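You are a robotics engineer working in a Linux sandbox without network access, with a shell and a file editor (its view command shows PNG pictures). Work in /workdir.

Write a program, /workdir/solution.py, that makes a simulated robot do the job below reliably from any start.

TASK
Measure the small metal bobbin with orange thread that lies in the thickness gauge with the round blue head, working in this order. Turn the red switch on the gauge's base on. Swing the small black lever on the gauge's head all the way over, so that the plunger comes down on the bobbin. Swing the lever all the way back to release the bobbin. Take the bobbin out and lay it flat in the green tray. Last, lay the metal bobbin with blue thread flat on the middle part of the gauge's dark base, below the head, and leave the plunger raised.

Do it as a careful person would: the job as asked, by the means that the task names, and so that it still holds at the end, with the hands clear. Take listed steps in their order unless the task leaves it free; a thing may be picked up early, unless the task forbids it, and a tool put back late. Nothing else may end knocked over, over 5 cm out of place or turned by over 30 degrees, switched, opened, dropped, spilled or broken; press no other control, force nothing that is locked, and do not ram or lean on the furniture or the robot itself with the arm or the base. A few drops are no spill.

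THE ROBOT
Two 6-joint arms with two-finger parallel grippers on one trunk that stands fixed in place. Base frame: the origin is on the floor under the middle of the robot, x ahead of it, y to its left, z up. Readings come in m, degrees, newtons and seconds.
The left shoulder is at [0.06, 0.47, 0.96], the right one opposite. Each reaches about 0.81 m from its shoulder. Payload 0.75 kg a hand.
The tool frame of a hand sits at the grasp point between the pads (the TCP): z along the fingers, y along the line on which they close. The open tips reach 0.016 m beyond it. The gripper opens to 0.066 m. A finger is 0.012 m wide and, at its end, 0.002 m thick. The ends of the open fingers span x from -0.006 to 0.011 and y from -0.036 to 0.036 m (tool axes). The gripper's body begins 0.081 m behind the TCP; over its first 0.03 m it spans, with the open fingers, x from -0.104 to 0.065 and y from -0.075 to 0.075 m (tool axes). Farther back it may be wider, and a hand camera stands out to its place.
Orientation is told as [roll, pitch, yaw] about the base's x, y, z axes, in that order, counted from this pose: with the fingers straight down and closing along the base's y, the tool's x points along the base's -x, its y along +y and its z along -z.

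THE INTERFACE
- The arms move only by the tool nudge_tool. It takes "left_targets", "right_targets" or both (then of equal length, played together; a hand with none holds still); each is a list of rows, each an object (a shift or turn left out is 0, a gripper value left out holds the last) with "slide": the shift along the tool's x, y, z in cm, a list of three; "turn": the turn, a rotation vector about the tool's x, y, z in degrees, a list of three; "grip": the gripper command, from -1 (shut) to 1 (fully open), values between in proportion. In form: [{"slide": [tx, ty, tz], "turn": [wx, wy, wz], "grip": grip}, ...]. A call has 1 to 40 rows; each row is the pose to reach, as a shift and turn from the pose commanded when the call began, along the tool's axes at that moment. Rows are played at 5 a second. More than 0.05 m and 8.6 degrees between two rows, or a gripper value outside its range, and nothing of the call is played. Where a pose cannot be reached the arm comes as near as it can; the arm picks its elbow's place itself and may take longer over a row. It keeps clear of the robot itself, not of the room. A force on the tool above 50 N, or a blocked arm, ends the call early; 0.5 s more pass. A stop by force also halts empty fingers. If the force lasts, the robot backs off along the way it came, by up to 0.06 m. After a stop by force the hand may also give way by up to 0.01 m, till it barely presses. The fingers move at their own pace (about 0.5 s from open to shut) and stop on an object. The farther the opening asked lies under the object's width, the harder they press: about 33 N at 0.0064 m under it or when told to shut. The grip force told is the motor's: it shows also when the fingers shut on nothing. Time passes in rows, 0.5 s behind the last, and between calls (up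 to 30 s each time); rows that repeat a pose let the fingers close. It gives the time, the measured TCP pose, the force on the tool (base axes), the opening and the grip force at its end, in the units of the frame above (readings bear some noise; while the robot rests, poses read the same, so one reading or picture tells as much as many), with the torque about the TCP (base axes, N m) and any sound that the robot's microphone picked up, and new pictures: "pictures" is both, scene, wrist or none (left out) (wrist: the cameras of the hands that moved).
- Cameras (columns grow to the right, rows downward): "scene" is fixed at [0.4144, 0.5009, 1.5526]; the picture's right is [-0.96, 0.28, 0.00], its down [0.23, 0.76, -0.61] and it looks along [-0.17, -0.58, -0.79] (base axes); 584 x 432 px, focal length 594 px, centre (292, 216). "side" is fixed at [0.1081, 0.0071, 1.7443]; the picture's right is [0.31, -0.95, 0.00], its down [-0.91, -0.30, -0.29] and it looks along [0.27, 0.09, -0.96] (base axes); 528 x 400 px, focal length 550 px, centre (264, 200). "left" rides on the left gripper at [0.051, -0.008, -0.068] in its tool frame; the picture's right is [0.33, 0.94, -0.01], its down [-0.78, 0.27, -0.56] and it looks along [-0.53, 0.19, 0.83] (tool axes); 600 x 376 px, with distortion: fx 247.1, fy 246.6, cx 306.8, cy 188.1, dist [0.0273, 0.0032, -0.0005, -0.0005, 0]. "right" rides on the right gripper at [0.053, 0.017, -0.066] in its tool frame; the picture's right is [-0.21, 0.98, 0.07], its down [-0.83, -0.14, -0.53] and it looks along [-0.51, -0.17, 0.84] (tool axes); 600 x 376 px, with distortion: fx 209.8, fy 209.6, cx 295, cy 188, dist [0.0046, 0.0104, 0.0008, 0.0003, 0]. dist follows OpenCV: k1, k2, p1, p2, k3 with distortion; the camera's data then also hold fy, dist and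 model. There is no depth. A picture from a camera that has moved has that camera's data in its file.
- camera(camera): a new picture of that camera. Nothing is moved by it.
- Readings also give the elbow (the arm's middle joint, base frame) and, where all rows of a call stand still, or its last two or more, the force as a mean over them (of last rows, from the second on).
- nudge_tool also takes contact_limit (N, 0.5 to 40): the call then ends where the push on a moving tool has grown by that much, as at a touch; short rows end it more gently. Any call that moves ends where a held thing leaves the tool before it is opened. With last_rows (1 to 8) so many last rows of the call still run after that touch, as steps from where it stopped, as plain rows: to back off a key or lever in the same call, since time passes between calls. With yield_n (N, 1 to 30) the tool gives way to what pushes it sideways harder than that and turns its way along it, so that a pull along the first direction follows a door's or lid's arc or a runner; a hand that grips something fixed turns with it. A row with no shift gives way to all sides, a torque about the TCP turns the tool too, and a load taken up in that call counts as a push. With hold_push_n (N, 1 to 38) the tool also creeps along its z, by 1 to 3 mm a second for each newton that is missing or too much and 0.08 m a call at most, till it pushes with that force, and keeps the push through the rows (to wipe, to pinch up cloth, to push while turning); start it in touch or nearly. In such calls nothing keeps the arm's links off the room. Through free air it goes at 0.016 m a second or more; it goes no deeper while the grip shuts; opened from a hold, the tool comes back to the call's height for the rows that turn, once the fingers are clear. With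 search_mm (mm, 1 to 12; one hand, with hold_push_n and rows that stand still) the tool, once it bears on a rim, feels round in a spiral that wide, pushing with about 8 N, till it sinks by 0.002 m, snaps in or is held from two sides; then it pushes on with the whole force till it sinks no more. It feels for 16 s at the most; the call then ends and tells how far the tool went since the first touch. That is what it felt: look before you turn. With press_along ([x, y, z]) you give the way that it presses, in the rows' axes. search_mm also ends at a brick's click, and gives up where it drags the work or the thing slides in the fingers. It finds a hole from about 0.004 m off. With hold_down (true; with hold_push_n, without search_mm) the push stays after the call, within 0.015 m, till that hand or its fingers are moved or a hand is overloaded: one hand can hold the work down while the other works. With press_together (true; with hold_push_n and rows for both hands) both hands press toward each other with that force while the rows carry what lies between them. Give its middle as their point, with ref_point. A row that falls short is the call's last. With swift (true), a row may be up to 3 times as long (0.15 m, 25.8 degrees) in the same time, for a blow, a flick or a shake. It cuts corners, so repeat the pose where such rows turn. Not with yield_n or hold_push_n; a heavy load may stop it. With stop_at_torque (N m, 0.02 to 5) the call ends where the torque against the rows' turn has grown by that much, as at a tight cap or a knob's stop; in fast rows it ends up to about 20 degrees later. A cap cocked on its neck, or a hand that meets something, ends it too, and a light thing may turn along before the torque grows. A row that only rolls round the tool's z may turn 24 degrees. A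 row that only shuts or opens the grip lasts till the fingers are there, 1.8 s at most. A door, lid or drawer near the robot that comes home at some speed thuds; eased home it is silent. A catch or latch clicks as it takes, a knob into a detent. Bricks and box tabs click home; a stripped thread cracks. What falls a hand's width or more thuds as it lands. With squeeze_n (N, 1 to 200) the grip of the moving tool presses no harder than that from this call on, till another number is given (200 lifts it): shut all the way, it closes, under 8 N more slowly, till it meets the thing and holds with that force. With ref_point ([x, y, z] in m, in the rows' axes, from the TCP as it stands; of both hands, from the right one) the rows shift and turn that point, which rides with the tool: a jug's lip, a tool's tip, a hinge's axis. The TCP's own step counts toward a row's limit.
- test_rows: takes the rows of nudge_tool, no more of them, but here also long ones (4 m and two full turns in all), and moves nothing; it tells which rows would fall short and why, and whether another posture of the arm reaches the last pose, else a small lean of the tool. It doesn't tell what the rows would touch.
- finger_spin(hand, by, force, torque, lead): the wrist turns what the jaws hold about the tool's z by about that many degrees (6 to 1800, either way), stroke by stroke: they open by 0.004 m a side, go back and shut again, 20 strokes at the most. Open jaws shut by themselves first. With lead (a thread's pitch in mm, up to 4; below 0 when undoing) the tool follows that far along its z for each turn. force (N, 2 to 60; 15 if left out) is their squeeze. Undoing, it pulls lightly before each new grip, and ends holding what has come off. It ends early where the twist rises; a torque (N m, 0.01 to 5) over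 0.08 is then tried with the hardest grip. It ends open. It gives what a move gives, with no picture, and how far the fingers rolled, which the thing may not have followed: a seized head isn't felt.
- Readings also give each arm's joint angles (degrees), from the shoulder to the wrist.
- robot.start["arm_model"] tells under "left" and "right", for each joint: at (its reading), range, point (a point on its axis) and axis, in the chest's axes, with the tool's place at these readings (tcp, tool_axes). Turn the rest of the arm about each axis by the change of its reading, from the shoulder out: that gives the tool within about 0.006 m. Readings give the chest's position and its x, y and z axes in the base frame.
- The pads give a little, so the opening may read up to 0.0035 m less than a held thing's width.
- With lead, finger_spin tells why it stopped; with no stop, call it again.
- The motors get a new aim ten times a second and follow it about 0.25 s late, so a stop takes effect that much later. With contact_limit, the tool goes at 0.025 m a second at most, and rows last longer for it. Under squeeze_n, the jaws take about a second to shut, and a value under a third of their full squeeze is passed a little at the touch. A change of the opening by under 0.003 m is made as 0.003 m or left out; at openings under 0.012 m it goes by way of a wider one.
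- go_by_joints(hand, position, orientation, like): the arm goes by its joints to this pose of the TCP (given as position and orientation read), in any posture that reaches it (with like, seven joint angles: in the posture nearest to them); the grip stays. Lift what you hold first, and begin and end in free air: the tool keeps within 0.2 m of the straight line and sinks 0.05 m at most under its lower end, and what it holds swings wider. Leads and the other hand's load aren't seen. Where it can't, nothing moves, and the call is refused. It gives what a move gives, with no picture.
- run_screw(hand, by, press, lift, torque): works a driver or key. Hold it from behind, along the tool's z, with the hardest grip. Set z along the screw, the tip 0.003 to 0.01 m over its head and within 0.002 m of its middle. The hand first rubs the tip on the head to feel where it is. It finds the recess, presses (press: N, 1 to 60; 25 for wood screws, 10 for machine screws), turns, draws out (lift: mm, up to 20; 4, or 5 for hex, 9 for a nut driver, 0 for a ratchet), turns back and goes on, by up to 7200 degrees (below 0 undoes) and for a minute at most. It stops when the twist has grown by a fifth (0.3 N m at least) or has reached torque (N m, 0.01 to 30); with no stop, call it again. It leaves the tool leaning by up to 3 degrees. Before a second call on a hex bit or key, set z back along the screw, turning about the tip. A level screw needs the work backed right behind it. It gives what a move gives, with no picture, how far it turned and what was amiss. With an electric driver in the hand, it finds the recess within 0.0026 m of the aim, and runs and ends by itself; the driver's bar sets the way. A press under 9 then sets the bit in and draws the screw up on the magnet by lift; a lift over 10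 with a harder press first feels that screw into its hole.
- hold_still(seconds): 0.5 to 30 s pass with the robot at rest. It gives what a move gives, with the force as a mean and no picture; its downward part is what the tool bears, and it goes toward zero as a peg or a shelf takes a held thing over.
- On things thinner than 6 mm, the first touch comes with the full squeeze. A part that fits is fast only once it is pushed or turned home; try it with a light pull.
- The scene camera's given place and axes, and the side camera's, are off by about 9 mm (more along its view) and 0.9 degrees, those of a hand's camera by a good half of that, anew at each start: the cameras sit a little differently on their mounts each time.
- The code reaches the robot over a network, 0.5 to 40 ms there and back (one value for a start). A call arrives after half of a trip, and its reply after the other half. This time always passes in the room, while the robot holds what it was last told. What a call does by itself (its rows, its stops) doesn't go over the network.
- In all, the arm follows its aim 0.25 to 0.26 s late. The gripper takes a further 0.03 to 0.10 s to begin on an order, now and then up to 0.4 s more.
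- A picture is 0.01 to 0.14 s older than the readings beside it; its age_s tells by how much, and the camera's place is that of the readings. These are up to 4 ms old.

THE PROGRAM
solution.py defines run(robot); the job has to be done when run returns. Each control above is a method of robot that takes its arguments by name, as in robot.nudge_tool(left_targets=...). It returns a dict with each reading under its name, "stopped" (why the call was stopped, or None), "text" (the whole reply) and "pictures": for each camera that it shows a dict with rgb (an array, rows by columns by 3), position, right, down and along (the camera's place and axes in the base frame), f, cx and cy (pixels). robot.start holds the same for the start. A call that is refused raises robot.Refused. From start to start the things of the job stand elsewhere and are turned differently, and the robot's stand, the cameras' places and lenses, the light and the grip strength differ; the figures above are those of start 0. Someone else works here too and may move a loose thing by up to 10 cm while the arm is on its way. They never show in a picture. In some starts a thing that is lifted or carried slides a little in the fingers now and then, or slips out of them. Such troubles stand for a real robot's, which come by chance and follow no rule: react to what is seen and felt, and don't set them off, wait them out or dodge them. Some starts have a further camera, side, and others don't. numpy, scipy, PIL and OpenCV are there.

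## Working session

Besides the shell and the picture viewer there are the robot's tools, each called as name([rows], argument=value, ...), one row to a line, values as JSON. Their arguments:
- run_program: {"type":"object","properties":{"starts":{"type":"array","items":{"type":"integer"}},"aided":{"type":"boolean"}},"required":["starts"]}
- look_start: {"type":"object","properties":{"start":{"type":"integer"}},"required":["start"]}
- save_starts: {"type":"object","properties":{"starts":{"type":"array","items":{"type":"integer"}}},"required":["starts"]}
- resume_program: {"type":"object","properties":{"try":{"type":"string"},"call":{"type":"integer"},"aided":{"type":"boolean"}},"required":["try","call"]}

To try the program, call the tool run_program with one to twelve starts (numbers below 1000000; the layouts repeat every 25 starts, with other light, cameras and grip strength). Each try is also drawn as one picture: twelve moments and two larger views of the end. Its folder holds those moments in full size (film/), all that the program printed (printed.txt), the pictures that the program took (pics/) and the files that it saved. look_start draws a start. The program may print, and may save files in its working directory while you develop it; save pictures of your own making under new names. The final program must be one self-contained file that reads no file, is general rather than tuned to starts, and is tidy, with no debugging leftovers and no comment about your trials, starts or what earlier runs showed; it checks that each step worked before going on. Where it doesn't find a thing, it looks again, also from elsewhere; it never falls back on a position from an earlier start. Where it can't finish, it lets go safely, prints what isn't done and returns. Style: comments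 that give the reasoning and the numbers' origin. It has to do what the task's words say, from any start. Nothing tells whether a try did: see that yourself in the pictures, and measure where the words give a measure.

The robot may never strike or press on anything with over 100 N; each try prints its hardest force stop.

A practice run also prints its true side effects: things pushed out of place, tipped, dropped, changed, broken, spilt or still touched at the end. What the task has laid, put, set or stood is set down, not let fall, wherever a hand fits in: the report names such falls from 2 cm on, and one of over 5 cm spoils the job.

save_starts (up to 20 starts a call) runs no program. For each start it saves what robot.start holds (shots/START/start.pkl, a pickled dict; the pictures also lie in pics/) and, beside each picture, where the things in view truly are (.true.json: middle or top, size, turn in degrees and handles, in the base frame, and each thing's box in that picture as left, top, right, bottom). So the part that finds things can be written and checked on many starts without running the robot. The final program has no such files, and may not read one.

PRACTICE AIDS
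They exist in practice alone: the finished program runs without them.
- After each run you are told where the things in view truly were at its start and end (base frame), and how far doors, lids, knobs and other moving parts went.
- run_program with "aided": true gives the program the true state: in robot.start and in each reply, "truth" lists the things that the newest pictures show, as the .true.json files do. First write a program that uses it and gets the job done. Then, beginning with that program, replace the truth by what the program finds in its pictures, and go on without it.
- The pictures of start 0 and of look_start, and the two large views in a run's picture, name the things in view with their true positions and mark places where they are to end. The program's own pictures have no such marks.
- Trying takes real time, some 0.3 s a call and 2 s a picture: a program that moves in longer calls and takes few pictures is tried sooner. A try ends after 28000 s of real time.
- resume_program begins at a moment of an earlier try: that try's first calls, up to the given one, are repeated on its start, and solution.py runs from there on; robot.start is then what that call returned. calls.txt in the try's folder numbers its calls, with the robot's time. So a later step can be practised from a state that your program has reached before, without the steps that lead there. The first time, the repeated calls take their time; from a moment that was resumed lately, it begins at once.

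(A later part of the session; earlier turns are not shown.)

```bash
cd /workdir; cat > tab.py <<'E'
import json,glob,pickle,sys,os,numpy as np
def truth(s):
    T={}
    for f in sorted(glob.glob(f'shots/{s}/pics/*.true.json')):
        for t in json.load(open(f))['things']:
            k=t['name']
            if k=='bobbin':
                k+=str(t['centre'])
            T[k]=t
    return T
if __name__=='__main__':
  np.set_printoptions(precision=3,suppress=True,linewidth=200)
  for s in sorted(int(x) for x in os.listdir('shots')):
    T=truth(s); st=pickle.load(open(f'shots/{s}/start.pkl','rb'))
    a=T.get('thickness gauge anvil'); 
    if a is None: print(s,'no anvil',list(T)); continue
    o=np.array(a['top']); 
    bs=[np.array(t['centre']) for k,t in T.items() if k.startswith('bobbin[')]
    bs=[b for b in bs if 0.03<np.linalg.norm(b-o)<0.3 and b[2]<o[2]-0.022]
    tr=T.get('green work tray')
    print(s,'side' if 'side' in st['pictures'] else '----','anv',o,a['yaw']+90,a['size'][1],'tray',tr and tr['top'][:2],'bob',*[b[:2] for b in bs],'L',np.array(st['left_position']),'R',np.array(st['right_position']),'cam',st['pictures']['scene']['position'].round(2))
E
python3 tab.py
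cat > mont.py <<'E'
import sys,cv2,numpy as np
def mont(ims,cols,out,labels=None,scale=1.0):
    ims=[cv2.resize(i,None,fx=scale,fy=scale,interpolation=cv2.INTER_AREA if scale<1 else cv2.INTER_CUBIC) for i in ims]
    h=max(i.shape[0] for i in ims);w=max(i.shape[1] for i in ims)
    rows=(len(ims)+cols-1)//cols
    M=np.zeros((rows*h,cols*w,3),np.uint8)
    for k,i in enumerate(ims):
        r,c=divmod(k,cols)
        M[r*h:r*h+i.shape[0],c*w:c*w+i.shape[1]]=i
        if labels: cv2.putText(M,str(labels[k]),(c*w+4,r*h+16),0,0.5,(0,255,255),1)
    cv2.imwrite(out,M)
E
python3 -c "
from mont import *
mont([cv2.imread(f'shots/{s}/pics/000_scene.png') for s in range(12)],4,'pics/m1.jpg',list(range(12)),0.75)
mont([cv2.imread(f'shots/{s}/pics/000_scene.png') for s in range(12,25)],4,'pics/m2.jpg',list(range(12,25)),0.75)
"
```

```text
0 side anv [0.44  0.038 0.764] 5.0 0.083 tray [0.496, -0.172] bob [0.33  0.174] L [0.299 0.191 1.087] R [ 0.279 -0.08   1.085] cam [0.41 0.5  1.55]
1 side anv [ 0.473 -0.203  0.859] -5.0 0.093 tray [0.414, -0.534] bob [ 0.42  -0.034] L [0.3   0.47  1.157] R [ 0.28  -0.369  1.203] cam [0.29 0.54 1.91]
2 side anv [0.507 0.002 0.773] -3.0 0.084 tray [0.47, -0.172] bob [0.428 0.186] L [0.308 0.177 1.098] R [ 0.278 -0.082  1.098] cam [0.52 0.53 1.51]
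3 side anv [ 0.517 -0.152  0.773] -50.0 0.084 tray [0.356, -0.263] bob [ 0.54 -0.03] L [0.396 0.471 1.093] R [ 0.312 -0.279  1.098] cam [0.52 0.53 1.71]
4 side anv [0.365 0.069 0.771] -1.0 0.084 tray [0.376, -0.186] bob [0.245 0.134] L [0.307 0.176 1.096] R [ 0.287 -0.041  1.095] cam [-0.24  0.31  1.45]
5 side anv [0.416 0.003 0.864] 4.0 0.095 tray [0.442, -0.207] bob [0.299 0.076] L [0.3   0.47  1.157] R [ 0.3   -0.47   1.157] cam [ 0.68 -0.54  1.74]
6 side anv [0.553 0.041 0.866] 4.0 0.094 tray [0.508, -0.22] bob [0.415 0.167] L [0.3   0.471 1.158] R [ 0.3   -0.471  1.158] cam [0.48 0.76 1.66]
7 side anv [0.41  0.029 0.768] -4.0 0.084 tray [0.371, -0.229] bob [0.339 0.111] L [0.266 0.117 1.093] R [ 0.282 -0.071  1.091] cam [0.42 0.5  1.45]
8 side anv [0.584 0.02  0.799] 3.0 0.087 tray [0.581, -0.264] bob [0.451 0.146] L [0.261 0.127 1.129] R [ 0.268 -0.113  1.129] cam [ 0.2  -0.01  1.76]
9 side anv [0.506 0.006 0.774] -2.0 0.083 tray [0.428, -0.268] bob [0.409 0.127] L [0.271 0.102 1.097] R [ 0.26  -0.129  1.097] cam [ 0.13 -0.14  1.76]
10 side anv [0.71  0.485 0.791] 6.0 0.086 tray [0.699, 0.251] bob [0.65  0.605] L [0.295 0.397 1.144] R [ 0.3   -0.469  1.157] cam [0.   0.89 1.44]
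11 side anv [ 0.693 -0.496  0.877] 6.0 0.095 tray [0.712, -0.71] bob [ 0.6   -0.345] L [0.3   0.47  1.158] R [ 0.28  -0.363  1.226] cam [ 1.03 -1.13  1.48]
12 side anv [ 0.698 -0.393  0.788] -5.0 0.085 tray [0.682, -0.626] bob [ 0.699 -0.255] L [0.396 0.471 1.111] R [ 0.261 -0.363  1.116] cam [ 0.17 -0.66  1.84]
13 side anv [ 0.335 -0.078  0.782] -4.0 0.085 tray [0.308, -0.245] bob [0.303 0.062] L [0.396 0.47  1.108] R [ 0.288 -0.207  1.11 ] cam [0.24 0.4  1.85]
14 side anv [ 0.577 -0.004  0.856] -4.0 0.093 tray [0.567, -0.331] bob [0.525 0.201] L [0.301 0.47  1.157] R [ 0.256 -0.136  1.199] cam [0.61 0.73 1.69]
15 side anv [ 0.396 -0.148  0.852] -1.0 0.092 tray [0.384, -0.356] bob [0.39  0.036] L [0.3   0.47  1.192] R [ 0.277 -0.221  1.195] cam [0.4  0.72 1.73]
16 side anv [0.644 0.413 0.809] -5.0 0.088 tray [0.628, 0.197] bob [0.602 0.556] L [0.292 0.38  1.142] R [ 0.3   -0.471  1.158] cam [0.2  1.37 1.32]
17 side anv [0.425 0.095 0.894] 1.0 0.096 tray [0.379, -0.241] bob [0.349 0.247] L [0.3   0.47  1.158] R [ 0.301 -0.47   1.158] cam [ 0.12 -0.01  2.01]
18 side anv [0.425 0.121 0.772] 1.0 0.085 tray [0.433, -0.18] bob [0.327 0.202] L [0.352 0.331 1.137] R [ 0.3   -0.47   1.158] cam [0.06 0.05 1.82]
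19 side anv [ 0.387 -0.098  0.765] -7.0 0.084 tray [0.375, -0.357] bob [ 0.345 -0.015] L [0.288 0.038 1.088] R [ 0.296 -0.194  1.123] cam [ 0.03 -0.04  1.71]
20 side anv [ 0.522 -0.054  0.895] -1.0 0.097 tray [0.468, -0.286] bob [0.483 0.032] L [0.3   0.47  1.157] R [ 0.3   -0.47   1.158] cam [ 0.28 -0.64  1.77]
21 side anv [ 0.548 -0.001  0.882] 0.0 0.095 tray [0.53, -0.326] bob [0.492 0.203] L [0.3   0.47  1.157] R [ 0.3   -0.47   1.158] cam [0.27 0.64 1.77]
22 side anv [ 0.53  -0.524  0.801] 1.0 0.087 tray [0.512, -0.78] bob [ 0.515 -0.332] L [0.3   0.469 1.178] R [ 0.266 -0.323  1.182] cam [-0.07 -0.91  1.8 ]
23 side anv [0.494 0.022 0.775] -1.0 0.083 tray [0.423, -0.208] bob [0.469 0.204] L [0.298 0.191 1.098] R [ 0.272 -0.102  1.097] cam [ 0.18 -0.13  1.78]
24 side anv [0.505 0.031 0.769] 2.0 0.083 tray [0.536, -0.233] bob [0.394 0.158] L [0.313 0.166 1.091] R [ 0.272 -0.104  1.13 ] cam [ 0.21 -0.12  1.77]
```

View /workdir/pics/m1.jpg

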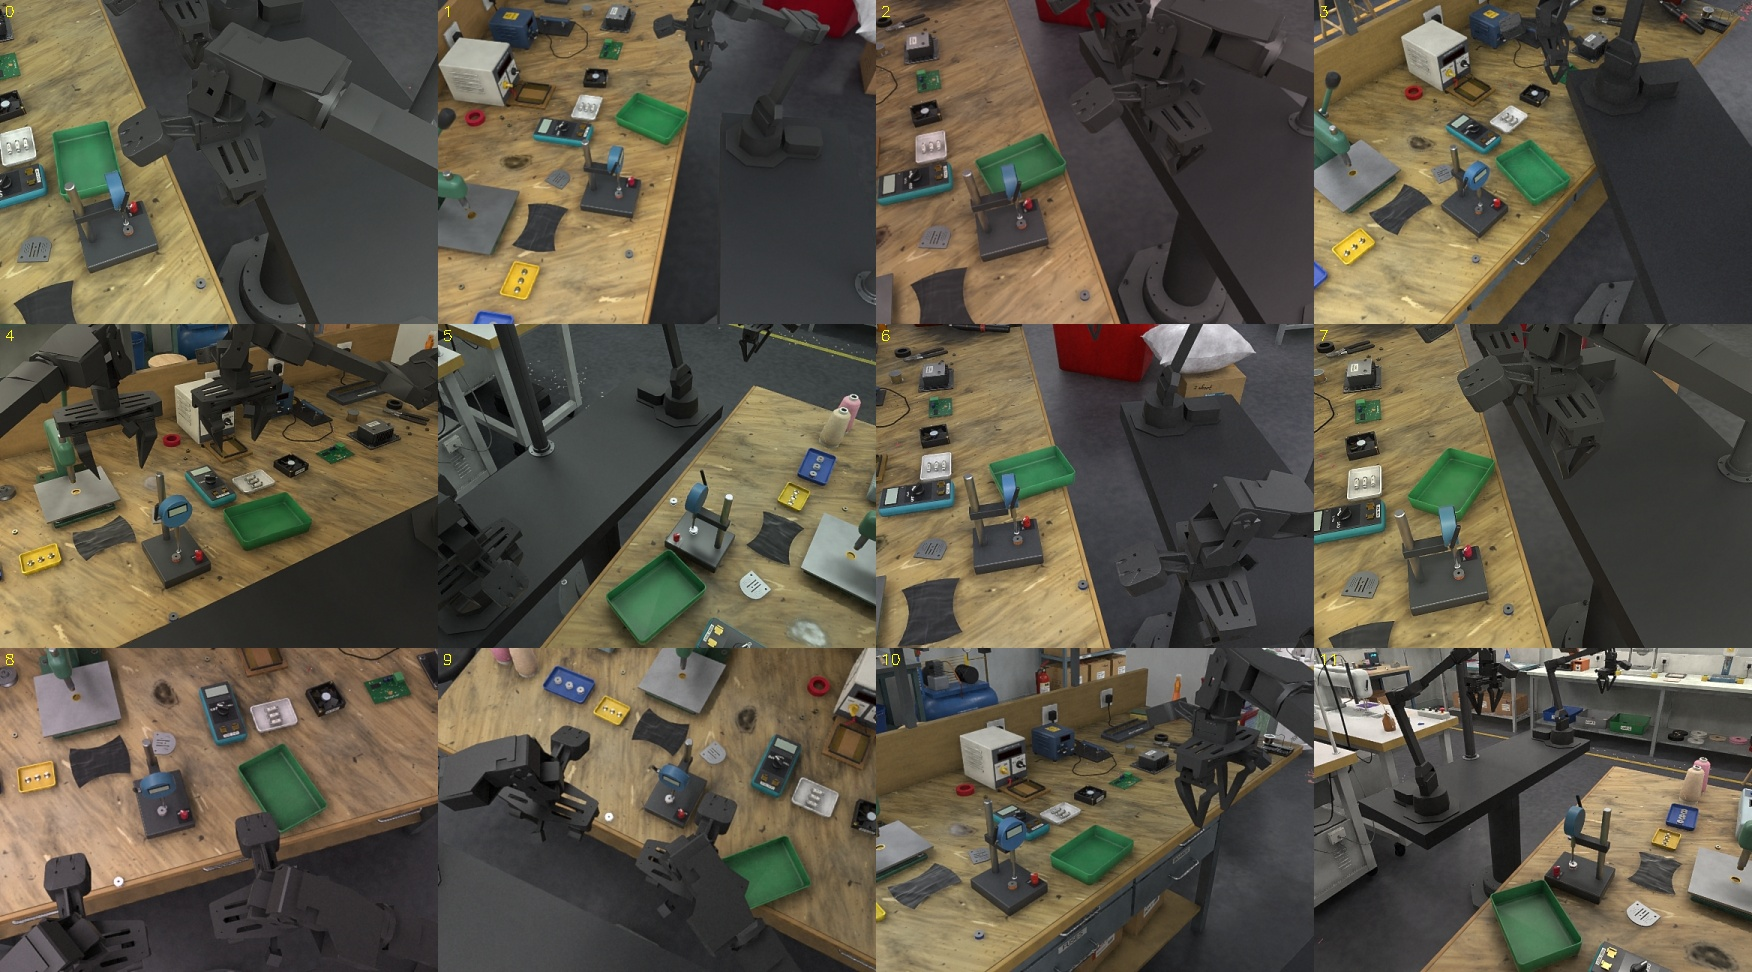

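View /workdir/pics/m2.jpg

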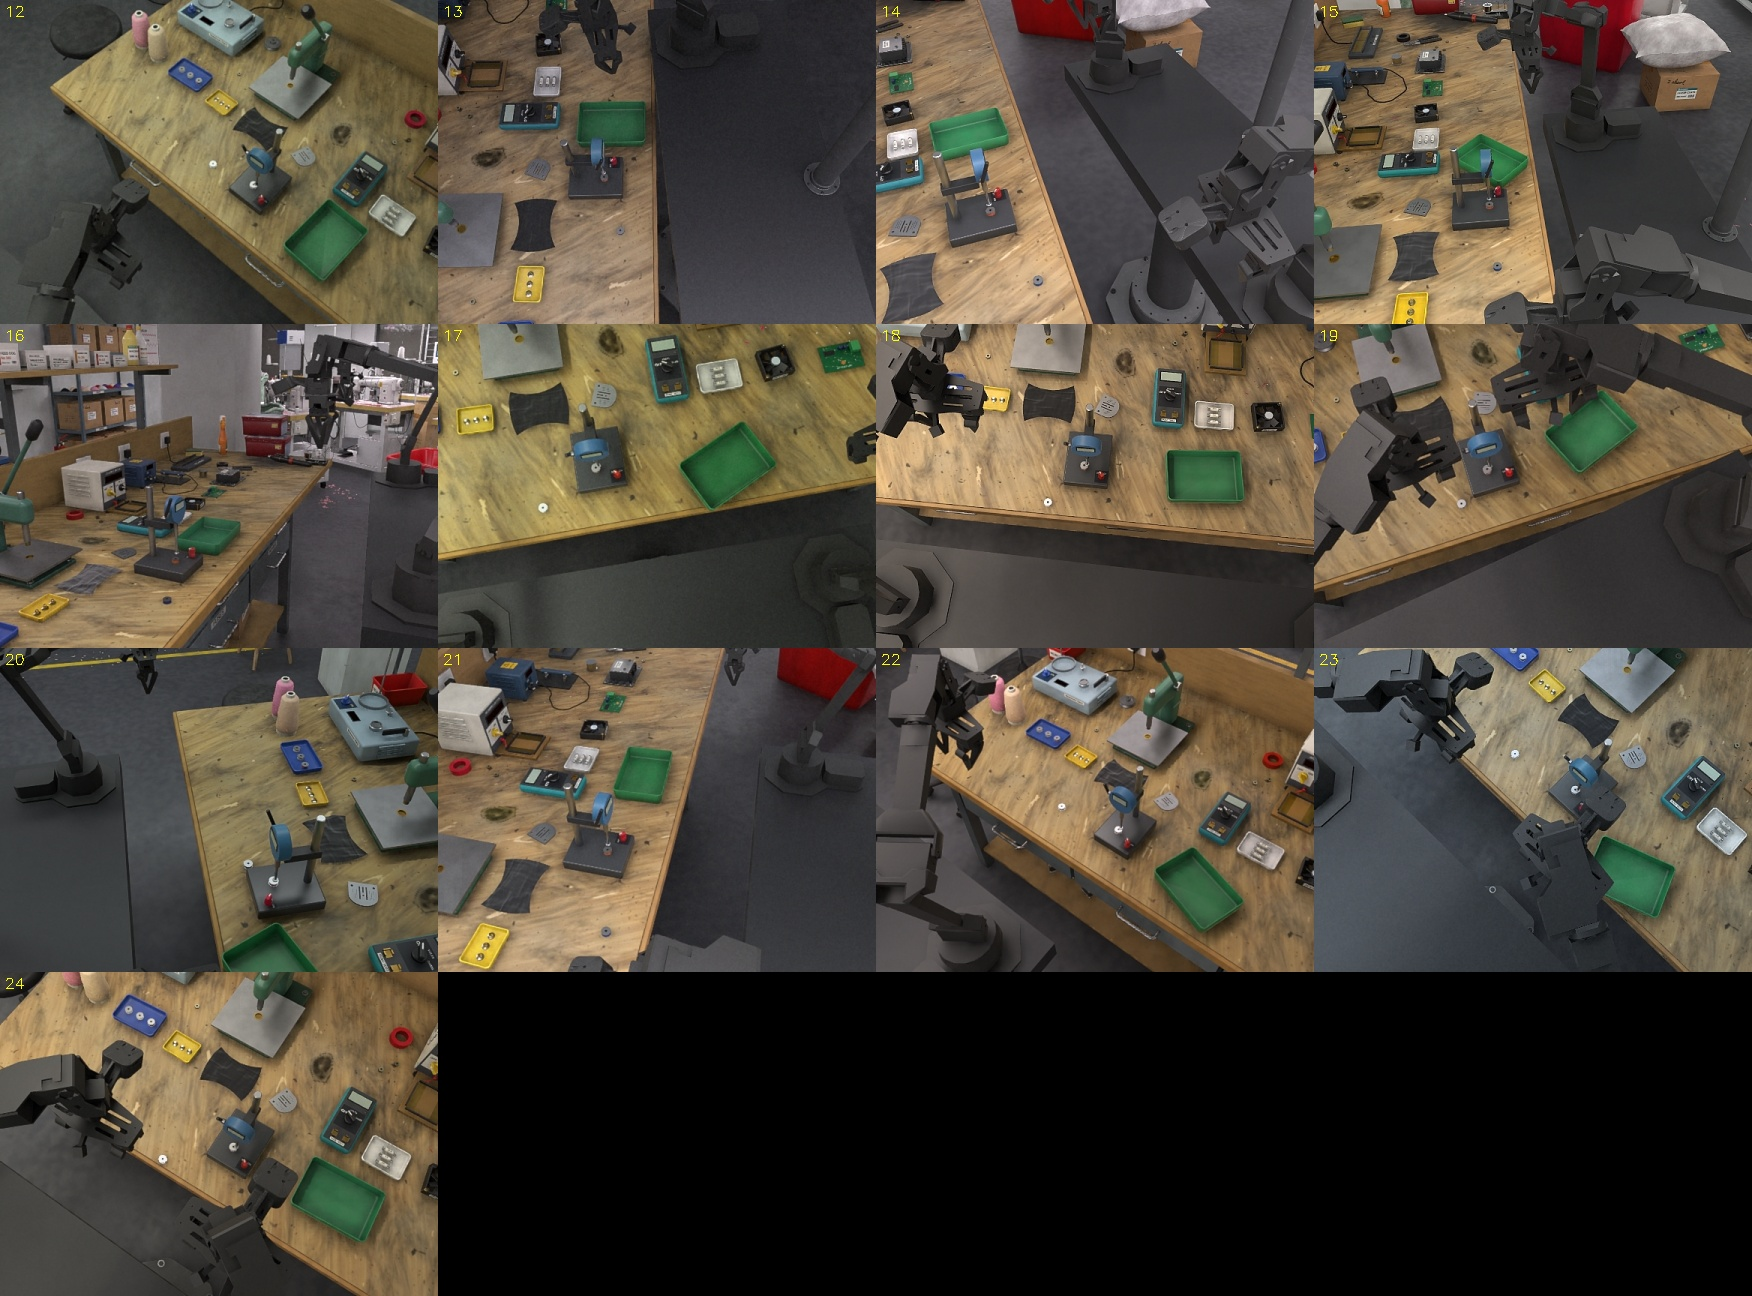

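```bash
cd /workdir; python3 -c "
from mont import *
import json
ims=[];L=[]
for s in [0,2,4,5,7,10,11,16,20,22,14,8]:
    im=cv2.imread(f'shots/{s}/pics/000_scene.png')
    for t in json.load(open(f'shots/{s}/pics/000_scene.true.json'))['things']:
        if t['name']=='thickness gauge power switch': sw=t['box']
        if t['name']=='thickness gauge lift lever': lv=t['box']
    cx=(sw[0]+lv[0])//2; cy=(sw[1]+lv[1])//2+15
    im=cv2.copyMakeBorder(im,100,100,100,100,0)
    ims.append(im[cy+100-85:cy+100+85,cx+100-85:cx+100+85]);L.append(s)
mont(ims,4,'pics/m1.jpg',L,2.5)
"
```

```text
(no output)
```

View /workdir/pics/m1.jpg

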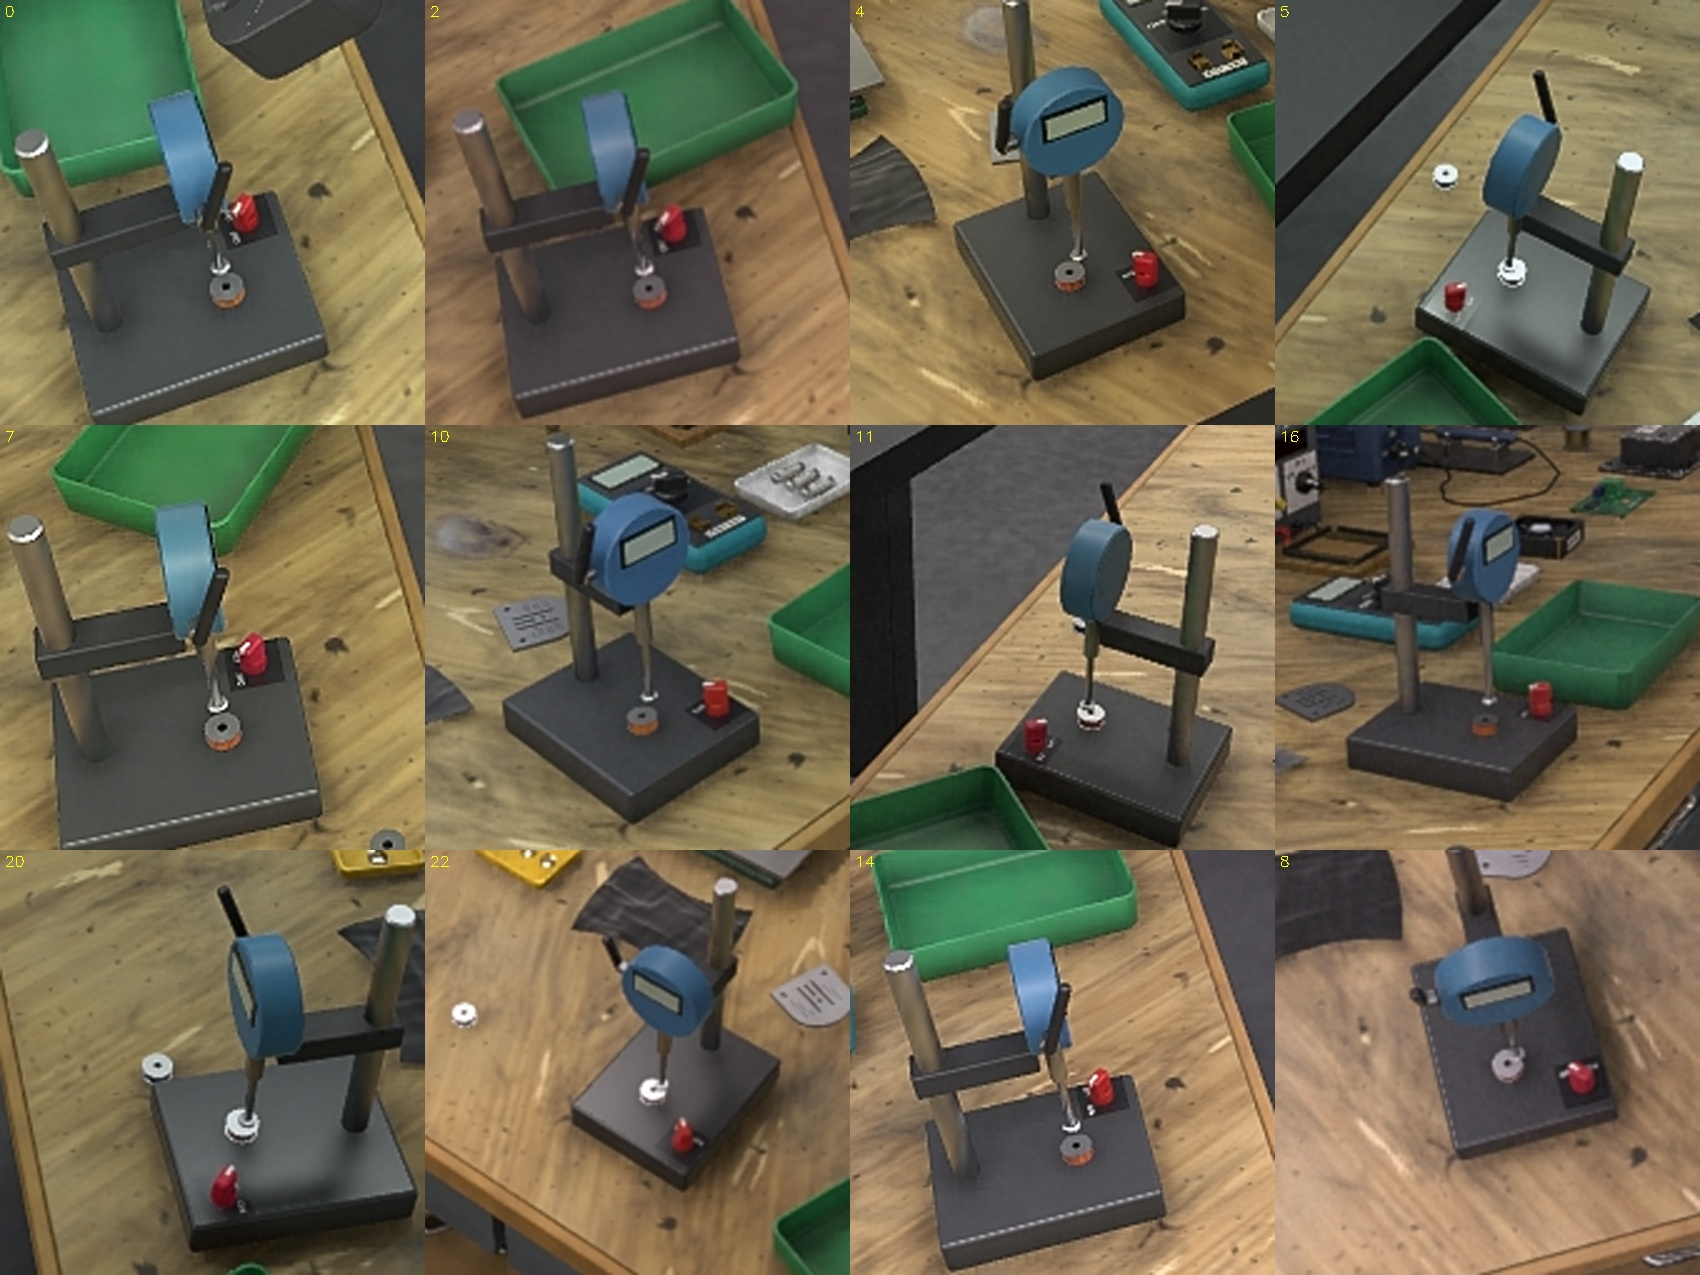

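```bash
cd /workdir; cat > geo.py <<'E'
from tab import *
np.set_printoptions(precision=4,suppress=True,linewidth=200)
rows=[]
for s in range(25):
    T=truth(s); a=T['thickness gauge anvil']; o=np.array(a['top'])
    lv=T['thickness gauge lift lever']; sw=T['thickness gauge power switch']
    y=np.radians(a['yaw']+90); R=np.array([[np.cos(y),-np.sin(y),0],[np.sin(y),np.cos(y),0],[0,0,1]])
    k=(lv['pivot'][2]-o[2])/0.145
    f=lambda p:R.T@(np.array(p)-o)/k
    g=T.get('thickness gauge'); pl=T.get('thickness gauge plunger')
    bs=[t for kk,t in T.items() if kk.startswith('bobbin[')]
    b0=min(bs,key=lambda t:np.linalg.norm(np.array(t['centre'])-o))
    b1=[f(t['centre']) for t in bs if t is not b0 and t['foot_top_z'][0]<o[2]-0.0285*k]
    tr=T.get('green work tray')
    print(s,round(k,3),'b0',f(b0['centre']),'b1',*b1,'tray',f(tr['top']),lv['now'],sw['now'],round((o[2]-.03*k)/k,3))
    if g and pl: rows.append(np.r_[f(sw['pivot']),f(sw['centre']),f(sw['handles'][0]),f(lv['pivot']),f(lv['centre']),f(lv['handles'][0]),f(g['centre']),np.array(g['size'])/k,f(pl['centre']),np.array(b0['size'])/k,np.array(a['size'])/k,pl['now']/k,np.array(tr['size'])/k,0])
rows=np.array(rows)
for n,m,sd in zip('swp swc swh lvp lvc lvh gc gs plc bob anv tray'.split(),rows.mean(0).reshape(-1,3),rows.std(0).reshape(-1,3)): print(n,m,sd)
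for s in range(0,25,3):
    st=pickle.load(open(f'shots/{s}/start.pkl','rb'))
    from scipy.spatial.transform import Rotation as Ro
    for h in('left','right'):
        R=Ro.from_euler('xyz',st[h+'_orientation'],degrees=True).as_matrix()@np.diag([-1,1,-1.])
        c=st['pictures'][h]
        print(s,h,R.T@(c['position']-st[h+'_position']),R.T@c['along'],R.T@c['right'],c['f'],c['rgb'].shape)
E
python3 geo.py
```

```text
0 0.924 b0 [0.     0.     0.0043] b1 [-0.1058  0.157  -0.026 ] tray [ 0.0406 -0.2317 -0.026 ] 70.0 0.0 0.797
1 1.028 b0 [0.     0.     0.0049] b1 [-0.0657  0.1593 -0.0253] tray [-0.0291 -0.3259 -0.0263] 70.0 0.0 0.806
2 0.938 b0 [0.     0.     0.0043] b1 [-0.0944  0.1915 -0.0256] tray [-0.0297 -0.1873 -0.0267] 70.0 0.0 0.794
3 0.931 b0 [0.     0.     0.0043] b1 [-0.0845  0.1032 -0.0258] tray [-0.0198 -0.2091 -0.0258] 70.0 0.0 0.8
4 0.938 b0 [0.     0.     0.0043] b1 [-0.1291  0.0671 -0.0256] tray [ 0.0165 -0.2716 -0.0267] 70.0 0.0 0.792
5 1.048 b0 [0.     0.     0.0048] b1 [-0.1065  0.0773 -0.0258] tray [ 0.0108 -0.2016 -0.0258] 70.0 0.0 0.794
6 1.048 b0 [0.     0.     0.0048] b1 [-0.1229  0.1291 -0.0248] tray [-0.0602 -0.2454 -0.0258] 70.0 0.0 0.796
7 0.931 b0 [0.     0.     0.0043] b1 [-0.0822  0.0825 -0.0258] tray [-0.0225 -0.2794 -0.0258] 70.0 0.0 0.795
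8 0.966 b0 [0.     0.     0.0052] b1 [-0.1307  0.1375 -0.0249] tray [-0.0185 -0.2936 -0.0259] 70.0 0.0 0.798
9 0.924 b0 [0.     0.     0.0043] b1 [-0.1095  0.1272 -0.0249] tray [-0.074  -0.2993 -0.026 ] 70.0 0.0 0.808
10 0.959 b0 [0.     0.     0.0052] b1 [-0.0492  0.131  -0.025 ] tray [-0.0369 -0.2416 -0.025 ] 70.0 0.0 0.795
11 1.055 b0 [0.     0.     0.0047] b1 [-0.0727  0.1515 -0.0246] tray [-0.0033 -0.2036 -0.0256] 70.0 0.0 0.801
12 0.945 b0 [0.     0.     0.0042] b1 [-0.0117  0.1456 -0.0254] tray [ 0.0046 -0.2471 -0.0265] 70.0 0.0 0.804
13 0.938 b0 [0.     0.     0.0043] b1 [-0.0444  0.1465 -0.0256] tray [-0.0163 -0.1796 -0.0267] 70.0 0.0 0.804
14 1.028 b0 [0.     0.     0.0049] b1 [-0.0644  0.1955 -0.0253] tray [ 0.0125 -0.3181 -0.0253] 70.0 0.0 0.803
15 1.028 b0 [0.     0.     0.0049] b1 [-0.009   0.1789 -0.0253] tray [-0.0081 -0.2026 -0.0253] 70.0 0.0 0.799
16 0.979 b0 [0.     0.     0.0051] b1 [-0.0555  0.1417 -0.0245] tray [ 0.0029 -0.2211 -0.0255] 70.0 0.0 0.796
17 1.069 b0 [0.     0.     0.0047] b1 [-0.0686  0.1434 -0.0253] tray [-0.0485 -0.3135 -0.0262] 70.0 0.0 0.806
18 0.938 b0 [0.     0.     0.0043] b1 [-0.103   0.0882 -0.0256] tray [ 0.0029 -0.321  -0.0256] 70.0 0.0 0.793
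19 0.931 b0 [0.     0.     0.0043] b1 [-0.0556  0.083  -0.0247] tray [ 0.0211 -0.2777 -0.0258] 70.0 0.0 0.792
20 1.069 b0 [0.     0.     0.0047] b1 [-0.0379  0.0798 -0.0262] tray [-0.0467 -0.2179 -0.0262] 70.0 0.0 0.807
21 1.055 b0 [0.     0.     0.0047] b1 [-0.0531  0.1933 -0.0256] tray [-0.0171 -0.308  -0.0265] 70.0 0.0 0.806
22 0.966 b0 [0.     0.     0.0052] b1 [-0.0121  0.1991 -0.0249] tray [-0.0233 -0.2648 -0.0259] 70.0 0.0 0.8
23 0.924 b0 [0.     0.     0.0043] b1 [-0.0305  0.1964 -0.026 ] tray [-0.0725 -0.2502 -0.026 ] 70.0 0.0 0.809
24 0.917 b0 [0.     0.     0.0044] b1 [-0.1161  0.1426 -0.0262] tray [ 0.0237 -0.2888 -0.0262] 70.0 0.0 0.808
swp [-0.0252 -0.048   0.    ] [0.0004 0.0005 0.    ]
swc [-0.0252 -0.048   0.0117] [0.0004 0.0005 0.0002]
swh [-0.0252 -0.048   0.0171] [0.0004 0.0005 0.0004]
lvp [-0.      0.0319  0.145 ] [0.0005 0.0004 0.    ]
lvc [-0.0059  0.0368  0.1612] [0.0005 0.0005 0.0003]
lvh [-0.0129  0.038   0.1807] [0.0005 0.0005 0.0005]
gc [ 0.025  -0.008   0.0849] [0.0004 0.0004 0.0005]
gs [0.1203 0.1503 0.2302] [0.0004 0.0004 0.0006]
plc [-0.0002 -0.0082  0.0599] [0.0006 0.0005 0.0003]
bob [0.0212 0.0204 0.0094] [0.0004 0.0001 0.0004]
anv [0.08   0.0901 0.0198] [0.0004 0.0004 0.0001]
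tray [0.1291 0.1894 0.    ] [0.0005 0.0005 0.    ]
0 left [ 0.0513 -0.0063 -0.069 ] [-0.5275  0.1917  0.8277] [ 0.3287  0.9443 -0.0091] 247.1 (376, 600, 3)
0 right [ 0.0537  0.0167 -0.0672] [-0.5114 -0.1678  0.8429] [-0.2091  0.9755  0.0673] 209.8 (376, 600, 3)
3 left [ 0.0517 -0.0062 -0.0673] [-0.5157  0.1388  0.8455] [ 0.1962  0.9796 -0.0411] 230.3 (376, 600, 3)
3 right [ 0.051   0.0086 -0.0665] [-0.5995 -0.1807  0.7796] [-0.2218  0.9735  0.055 ] 228.9 (376, 600, 3)
6 left [ 0.0514 -0.0158 -0.0649] [-0.573   0.2204  0.7893] [ 0.3048  0.9514 -0.0443] 259.1 (376, 600, 3)
6 right [ 0.0526  0.0102 -0.0672] [-0.5109 -0.1924  0.8378] [-0.2454  0.9667  0.0723] 235.4 (376, 600, 3)
9 left [ 0.0521 -0.0169 -0.0671] [-0.6029  0.1451  0.7845] [ 0.1966  0.98   -0.0302] 218.1 (376, 600, 3)
9 right [ 0.0489  0.0162 -0.0677] [-0.5863 -0.1811  0.7896] [-0.2219  0.9734  0.0584] 247.0 (376, 600, 3)
12 left [ 0.0535 -0.019  -0.0679] [-0.5294  0.1648  0.8322] [0.3512 0.9355 0.0382] 214.2 (376, 600, 3)
12 right [ 0.049   0.0108 -0.0668] [-0.6053 -0.1237  0.7864] [-0.2386  0.9706 -0.0309] 241.6 (376, 600, 3)
15 left [ 0.0466 -0.0138 -0.0667] [-0.5911  0.2048  0.7804] [ 0.2824  0.9587 -0.0378] 217.2 (376, 600, 3)
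15 right [ 0.0549  0.0091 -0.0682] [-0.6403 -0.1337  0.7564] [-0.2512  0.967  -0.0418] 241.7 (376, 600, 3)
18 left [ 0.0543 -0.0068 -0.0679] [-0.5289  0.1354  0.8379] [ 0.2311  0.9729 -0.0114] 252.1 (376, 600, 3)
18 right [ 0.0562  0.0107 -0.0694] [-0.6207 -0.1765  0.7638] [-0.2535  0.9672  0.0176] 236.0 (376, 600, 3)
21 left [ 0.0529 -0.007  -0.0645] [-0.5495  0.1603  0.82  ] [0.3425 0.9384 0.0461] 259.0 (376, 600, 3)
21 right [ 0.0534  0.0106 -0.0662] [-0.6255 -0.1055  0.7731] [-0.28    0.9552 -0.0961] 222.3 (376, 600, 3)
24 left [ 0.0519 -0.0084 -0.0675] [-0.5502  0.1499  0.8215] [ 0.2383  0.971  -0.0173] 237.1 (376, 600, 3)
24 right [ 0.0506  0.0138 -0.0647] [-0.6211 -0.116   0.775 ] [-0.2388  0.97   -0.0463] 241.9 (376, 600, 3)
```

```bash
cd /workdir; mkdir -p src; cat > src/kin0.py <<'E'
import numpy as np, cv2, pickle, time
from scipy.spatial.transform import Rotation as Rot
DOWN = np.diag([-1.0, 1.0, -1.0])
def rotv(v): return cv2.Rodrigues(np.asarray(v,float))[0]
def logr(R): return Rot.from_matrix(R).as_rotvec()
def rz(d): return rotv([0,0,np.radians(d)])
def ry(d): return rotv([0,np.radians(d),0])
def rpy2R(o): return Rot.from_euler('xyz',o,degrees=True).as_matrix()@DOWN
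def R2rpy(R): return Rot.from_matrix(R@DOWN).as_euler('xyz',degrees=True)
def toolR(az,tilt,roll=0): return rz(az)@ry(-tilt)@DOWN@rz(roll)
E
cat src/kin0.py > solution.py; cat >> solution.py <<'E'
def run(robot):
    st=robot.start
    T={t['name']:t for t in st['truth']}
    a=T['thickness gauge anvil']; o=np.array(a['top']); yaw=a['yaw']+90
    log=[]
    def go(h,p,R):
        try:
            r=robot.go_by_joints(hand=h,position=[float(x) for x in p],orientation=[float(x) for x in R2rpy(R)])
            print(h,'err',(np.array(r[h+'_position'])-p).round(4),np.degrees(logr(rpy2R(r[h+'_orientation'])@R.T)).round(1),r[h+'_joint angles'],r['time_s'],r[h+'_contact_force'],r['stopped'])
            return r
        except robot.Refused as e: print('refused',e)
    def pic(c):
        r=robot.camera(camera=c); log.append((c,r)); return r
    r=go('right',o+[-0.10,-0.1,0.15],toolR(30,30)); print(r['text'])
    r=pic('right'); print(r['text'], list(r))
    r=robot.nudge_tool(right_targets=[{'slide':[0,0,1],'grip':-1}]*4,pictures='wrist'); print(r['text']); log.append(('right',r))
    r=robot.nudge_tool(right_targets=[{'grip':0}]*4,pictures='wrist'); log.append(('right',r))
    r=robot.nudge_tool(right_targets=[{'grip':1}]*4); 
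    r=robot.test_rows(right_targets=[{'slide':[0,0,5]},{'slide':[30,0,5]},{'slide':[0,0,80]}]); print(r)
    go('right',o+[-0.05,-0.065,0.05],toolR(30,35)); pic('right')
    go('right',o+[-0.12,-0.03,0.12],toolR(0,45)); pic('right')
    go('right',o+[-0.05,0,0.03],toolR(0,55)); pic('right'); pic('scene')
    go('right',o+[-0.12,-0.03,0.15],toolR(0,45))
    go('right',o+[-0.12,-0.03,0.15],toolR(0,55,180)); pic('right')
    go('right',o+[-0.05,0,0.04],toolR(0,55,180)); pic('right'); pic('scene')
    go('right',o+[-0.12,-0.03,0.15],toolR(0,55,180))
    P=np.array([0.3,-0.05,1.15])
    go('right',P,toolR(0,0,0))
    go('left',P+[0,0.2,0.14],toolR(-90,55,0)); pic('left')
    r=robot.nudge_tool(right_targets=[{'grip':-1}]*4); pic('left')
    go('right',P,toolR(90,0,0)); pic('left')
    r=robot.nudge_tool(right_targets=[{'grip':1}]*4); pic('left')
    go('right',P,toolR(-90,0,0)); pic('left')
    pickle.dump(log,open('log.pkl','wb'))
E
```

```text
(no output)
```

run_program(starts=[6], aided=true)

```text
start 6: the program ran to its end; ended at 23 s after 31 calls; force stops 0; side effects: none; picture: runs/003_start6/film.png
truly, at the start (base frame, m): thickness gauge power switch middle [0.53, -0.011, 0.878], turned to 0.0 degrees (shut 0.0, open 90.0); thickness gauge lift lever middle [0.544, 0.079, 1.035], turned to 70.0 degrees (shut 0.0, open 70.0); bobbin middle [0.553, 0.041, 0.871], turned -176.0 degrees; green work tray top [0.508, -0.22, 0.839], turned 108.0 degrees; bobbin middle [0.415, 0.167, 0.84], turned 21.0 degrees; thickness gauge anvil top [0.553, 0.041, 0.866], turned -86.0 degrees
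truly, at the end (base frame, m): thickness gauge power switch middle [0.53, -0.011, 0.878], turned to 0.0 degrees (shut 0.0, open 90.0); thickness gauge lift lever middle [0.544, 0.079, 1.035], turned to 70.0 degrees (shut 0.0, open 70.0); bobbin middle [0.553, 0.041, 0.871], turned -176.0 degrees; green work tray top [0.508, -0.22, 0.839], turned 108.0 degrees; bobbin middle [0.415, 0.167, 0.84], turned 21.0 degrees; thickness gauge anvil top [0.553, 0.041, 0.866], turned -86.0 degrees; thickness gauge plunger middle [0.553, 0.033, 0.929], slid to 0.0207 (shut 0.0, open 0.022); thickness gauge middle [0.58, 0.034, 0.955], turned -86.0 degrees; work tray middle [0.508, -0.22, 0.856], turned 108.0 degrees; needle plate middle [0.76, 0.006, 0.837], turned -106.0 degrees; bodysuit tab middle [0.742, 0.183, 0.835], its own corners [[0.797, 0.258, 0.835], [0.672, 0.244, 0.835], [0.687, 0.108, 0.835], [0.812, 0.121, 0.835]], 100% lying open; multimeter range dial middle [0.808, -0.169, 0.879], turned to 0.0 degrees (shut 0.0, open 120.0); multimeter middle [0.815, -0.169, 0.855], turned -86.0 degrees; snap stud middle [0.726, 0.323, 0.845], turned -176.0 degrees
truly, parts that move: thickness gauge power switch turns from 0 (shut) to 90 (open) degrees: 0 at the start, 0 to 0 on the way, 0 at the end; thickness gauge lift lever turns from 0 (shut) to 70 (open) degrees: 70 at the start, 70 to 70 on the way, 70 at the end; thickness gauge plunger slides from 0 (shut) to 22 (open) mm: 20.7 at the start, 20.7 to 20.7 on the way, 20.7 at the end; multimeter range dial turns from 0 (shut) to 120 (open) degrees: 0 at the start, 0 to 0 on the way, 0 at the end
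0.856], 'size': [0.147, 0.209, 0.042], 'yaw': 108.0, 'tilt': 0, 'foot_top_z': [0.835, 0.877]}, {'name': 'needle plate', 'centre': [0.76, 0.006, 0.837], 'size': [0.063, 0.067, 0.004], 'yaw': -106.0, 'tilt': 0, 'foot_top_z': [0.835, 0.839]}, {'name': 'multimeter range dial', 'centre': [0.808, -0.169, 0.879], 'handles': [[0.808, -0.169, 0.886]], 'moves': 'turns', 'axis': [0.0, 0.0, -1.0], 'pivot': [0.808, -0.169, 0.868], 'now': 0.0, 'shut_open': [0.0, 120.0]}, {'name': 'multimeter', 'centre': [0.815, -0.169, 0.855], 'size': [0.092, 0.188, 0.041], 'yaw': -86.0, 'tilt': 0, 'foot_top_z': [0.835, 0.876]}, {'name': 'bodysuit tab', 'centre': [0.742, 0.183, 0.835], 'corners': [[0.687, 0.108, 0.835], [0.812, 0.121, 0.835], [0.797, 0.258, 0.835], [0.672, 0.244, 0.835]], 'top_z': 0.835, 'own_corners': [[0.797, 0.258, 0.835], [0.672, 0.244, 0.835], [0.687, 0.108, 0.835], [0.812, 0.121, 0.835]], 'lies_open': 1.0}, {'name': 'cartridge fuse', 'centre': [0.762, -0.309, 0.844], 'size': [0.04, 0.011, 0.011], 'yaw': -86.0, 'tilt': 0, 'foot_top_z': [0.839, 0.85]}, {'name': 'cartridge fuse', 'centre': [0.783, -0.308, 0.844], 'size': [0.04, 0.011, 0.011], 'yaw': -86.0, 'tilt': 0, 'foot_top_z': [0.839, 0.85]}, {'name': 'fuse tray', 'centre': [0.783, -0.308, 0.842], 'size': [0.115, 0.084, 0.015], 'yaw': -86.0, 'tilt': 0, 'foot_top_z': [0.835, 0.849]}], 'pictures': {}}
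right err [-0.0051 -0.0032 -0.0099] [-1.4  1.2  0.1] [48.7, 37.8, 0.0, 69.1, -15.7, 42.4, 27.0] 8.5 [-13.2, -14.8, 1.8] None
right err [-0.0008 -0.0019 -0.0102] [-0.7  1.   0.3] [64.1, 39.4, 0.0, 57.3, -42.7, 67.7, 74.7] 9.8 [-10.1, -22.8, -4.2] None
right err [-0.0028 -0.0015 -0.004 ] [-0.8  0.6 -0.1] [61.5, 58.7, 0.0, 42.1, -55.1, 61.1, 81.5] 11.0 [-13.8, -22.1, 5.4] None
right err [ 0.0032  0.0019 -0.0296] [-2.1  0.8 -0.2] [64.1, 41.5, 0.0, 51.4, -42.3, 71.7, 71.6] 12.1 [13.4, 25.3, 1.2] None
right err [ 0.0014  0.0005 -0.0315] [-2.7  1.6 -0.3] [66.3, 39.6, 0.0, 60.0, -54.3, 67.2, -98.4] 15.0 [9.7, 18.4, -1.9] None
right err [-0.0038 -0.0027 -0.0107] [-1.1  1.2 -0.3] [61.5, 58.5, 0.0, 41.7, -54.3, 62.0, -99.6] 16.2 [-15.0, -25.0, 2.3] None
right err [ 0.0022  0.0026 -0.0299] [-2.5  1.4  0.1] [66.3, 39.7, 0.0, 59.5, -54.3, 66.9, -98.7] 17.4 [12.3, 24.8, -0.9] None
refused it found no way there; nothing moved
left err [ 0.0012  0.0027 -0.0067] [1.1 0.7 0.6] [32.9, -7.6, 0.0, 70.6, 43.0, 82.8, -48.1] 19.0 [-9.3, 7.5, -11.5] None
refused it found no way there; nothing moved
refused it found no way there; nothing moved
```

```bash
cd /workdir; ls runs/003_start6 runs/003_start6/pics; cut -c1-900 runs/003_start6/printed.txt | head -70; cat runs/003_start6/calls.txt | cut -c1-150 | head
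```

```text
runs/003_start6:
calls.txt
film
film.png
log.pkl
pics
printed.txt
solution.py

runs/003_start6/pics:
000_left.json
000_left.png
000_right.json
000_right.png
000_scene.json
000_scene.png
000_side.json
000_side.png
002_right.json
002_right.png
003_right.json
003_right.png
004_right.json
004_right.png
009_right.json
009_right.png
011_right.json
011_right.png
014_right.json
014_right.png
015_scene.json
015_scene.png
018_right.json
018_right.png
021_right.json
021_right.png
022_scene.json
022_scene.png
026_left.json
026_left.png
028_left.json
028_left.png
030_left.json
030_left.png
033_left.json
033_left.png
035_left.json
035_left.png
right err [-0.0016 -0.0041 -0.0086] [-0.9  1.3 -0.3] [49.4, 23.8, 0.0, 71.4, -10.9, 58.3, 23.2] 1.8 [-11.1, -13.7, -3.9] None
time_s: 1.8
left_position: [0.3002, 0.4706, 1.1577]
left_orientation: [0.0, 0.5, -0.1]
left_contact_force: [-0.1, -1.7, -2.1]
left_moment: [0.03, -0.32, 0.02]
left_grip_width: 0.066
left_grasp_force: 0.1
left_joint angles: [-0.1, -19.3, 0.0, 90.9, 0.0, 108.9, -0.2]
left_elbow: [0.0169, 0.47, 1.263]
right_position: [0.4514, -0.0631, 1.0074]
right_orientation: [-0.1, -28.4, 29.7]
right_contact_force: [-11.1, -13.7, -3.9]
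right_moment: [-0.3, 0.32, -0.07]
right_grip_width: 0.066
right_grasp_force: 0.1
right_joint angles: [49.4, 23.8, 0.0, 71.4, -10.9, 58.3, 23.2]
right_elbow: [0.1742, -0.337, 1.2111]
chest position: [-0.0, -0.0001, 0.9601]
chest axes: [[1.0, 0.0001, 0.0], [-0.0001, 1.0, 0.0], [0.0, 0.0, 1.0]]
taken ['stopped', 'text', 'taken', 'truth', 'pictures']
time_s: 3.1
left_position: [0.3003, 0.4706, 1.1577]
left_orientation: [0.0, 0.5, -0.1]
left_contact_force: [-1.0, -0.3, -2.6]
left_mean force: [-0.42, -0.51, -1.81]
left_moment: [0.03, -0.29, 0.02]
left_grip_width: 0.066
left_grasp_force: 0.1
left_joint angles: [-0.1, -19.3, 0.0, 90.9, 0.0, 108.9, -0.2]
left_elbow: [0.0169, 0.47, 1.263]
right_position: [0.4553, -0.0591, 0.9987]
right_orientation: [-0.4, -28.5, 30.0]
right_contact_force: [-13.2, -14.4, -4.5]
right_mean force: [-12.36, -14.88, -3.19]
right_moment: [-0.29, 0.43, -0.12]
right_grip_width: 0.0
right_grasp_force: 25.7
right_joint angles: [49.4, 25.2, 0.0, 70.9, -11.3, 57.5, 23.3]
right_elbow: [0.178, -0.3321, 1.2061]
right joints allow a turn about the tool's z of: [150.0, -190.0]
chest position: [-0.0, -0.0001, 0.9601]
chest axes: [[1.0, 0.0, 0.0], [0.0, 1.0, 0.0], [0.0, 0.0, 1.0]]
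{'stopped': None, 'text': 'right hand would fall short: row 3 (row 3: joint 2 at its end (1 is at the shoulder); short by 0.476 m and 0.0 degrees; no clear posture reaches the last pose from here)', 'right hand would fall short': 'row 3 (row 3: joint 2 at its end (1 is at the shoulder); short by 0.476 m and 0.0 degrees; no clear posture reaches the last pose from here)', 'truth': [{'name': 'thickness gauge power switch', 'centre': [0.53, -0.011, 0.878], 'handles': [[0.53, -0.011, 0.884]], 'moves': 'turns', 'axis': [0.0, 0.0, -1.0], 'pivot': [0.53, -0.011, 0.866], 'now': 0.0, 'shut_open': [0.0, 90.0]}, {'name': 'thickness gauge lift lever', 'centre': [0.544, 0.079, 1.035], 'handles': [[0.536, 0.08, 1.055]], 'moves': 'turns', 'axis': [-0.07, 1.0, 0.0], 'pivot': [0.55, 0.074, 1.018], 'now': 70.0, 'shut_open': [0.0, 70.0]}, {'name': 'bobbin', 'centre': [0.553, 0.041, 0.871], 'size': [0.022, 
right err [-0.0051 -0.0032 -0.0099] [-1.4  1.2  0.1] [48.7, 37.8, 0.0, 69.1, -15.7, 42.4, 27.0] 8.5 [-13.2, -14.8, 1.8] None
right err [-0.0008 -0.0019 -0.0102] [-0.7  1.   0.3] [64.1, 39.4, 0.0, 57.3, -42.7, 67.7, 74.7] 9.8 [-10.1, -22.8, -4.2] None
right err [-0.0028 -0.0015 -0.004 ] [-0.8  0.6 -0.1] [61.5, 58.7, 0.0, 42.1, -55.1, 61.1, 81.5] 11.0 [-13.8, -22.1, 5.4] None
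right err [ 0.0032  0.0019 -0.0296] [-2.1  0.8 -0.2] [64.1, 41.5, 0.0, 51.4, -42.3, 71.7, 71.6] 12.1 [13.4, 25.3, 1.2] None
right err [ 0.0014  0.0005 -0.0315] [-2.7  1.6 -0.3] [66.3, 39.6, 0.0, 60.0, -54.3, 67.2, -98.4] 15.0 [9.7, 18.4, -1.9] None
right err [-0.0038 -0.0027 -0.0107] [-1.1  1.2 -0.3] [61.5, 58.5, 0.0, 41.7, -54.3, 62.0, -99.6] 16.2 [-15.0, -25.0, 2.3] None
right err [ 0.0022  0.0026 -0.0299] [-2.5  1.4  0.1] [66.3, 39.7, 0.0, 59.5, -54.3, 66.9, -98.7] 17.4 [12.3, 24.8, -0.9] None
refused it found no way there; nothing moved
left err [ 0.0012  0.0027 -0.0067] [1.1 0.7 0.6] [32.9, -7.6, 0.0, 70.6, 43.0, 82.8, -48.1] 19.0 [-9.3, 7.5, -11.5] None
refused it found no way there; nothing moved
refused it found no way there; nothing moved
1 1.8 s go_by_joints
2 1.8 s camera
3 3.1 s nudge_tool
4 5.5 s nudge_tool
5 7.4 s nudge_tool
6 7.5 s test_rows
7 8.5 s go_by_joints
8 8.5 s camera
9 9.8 s go_by_joints
10 9.8 s camera
```

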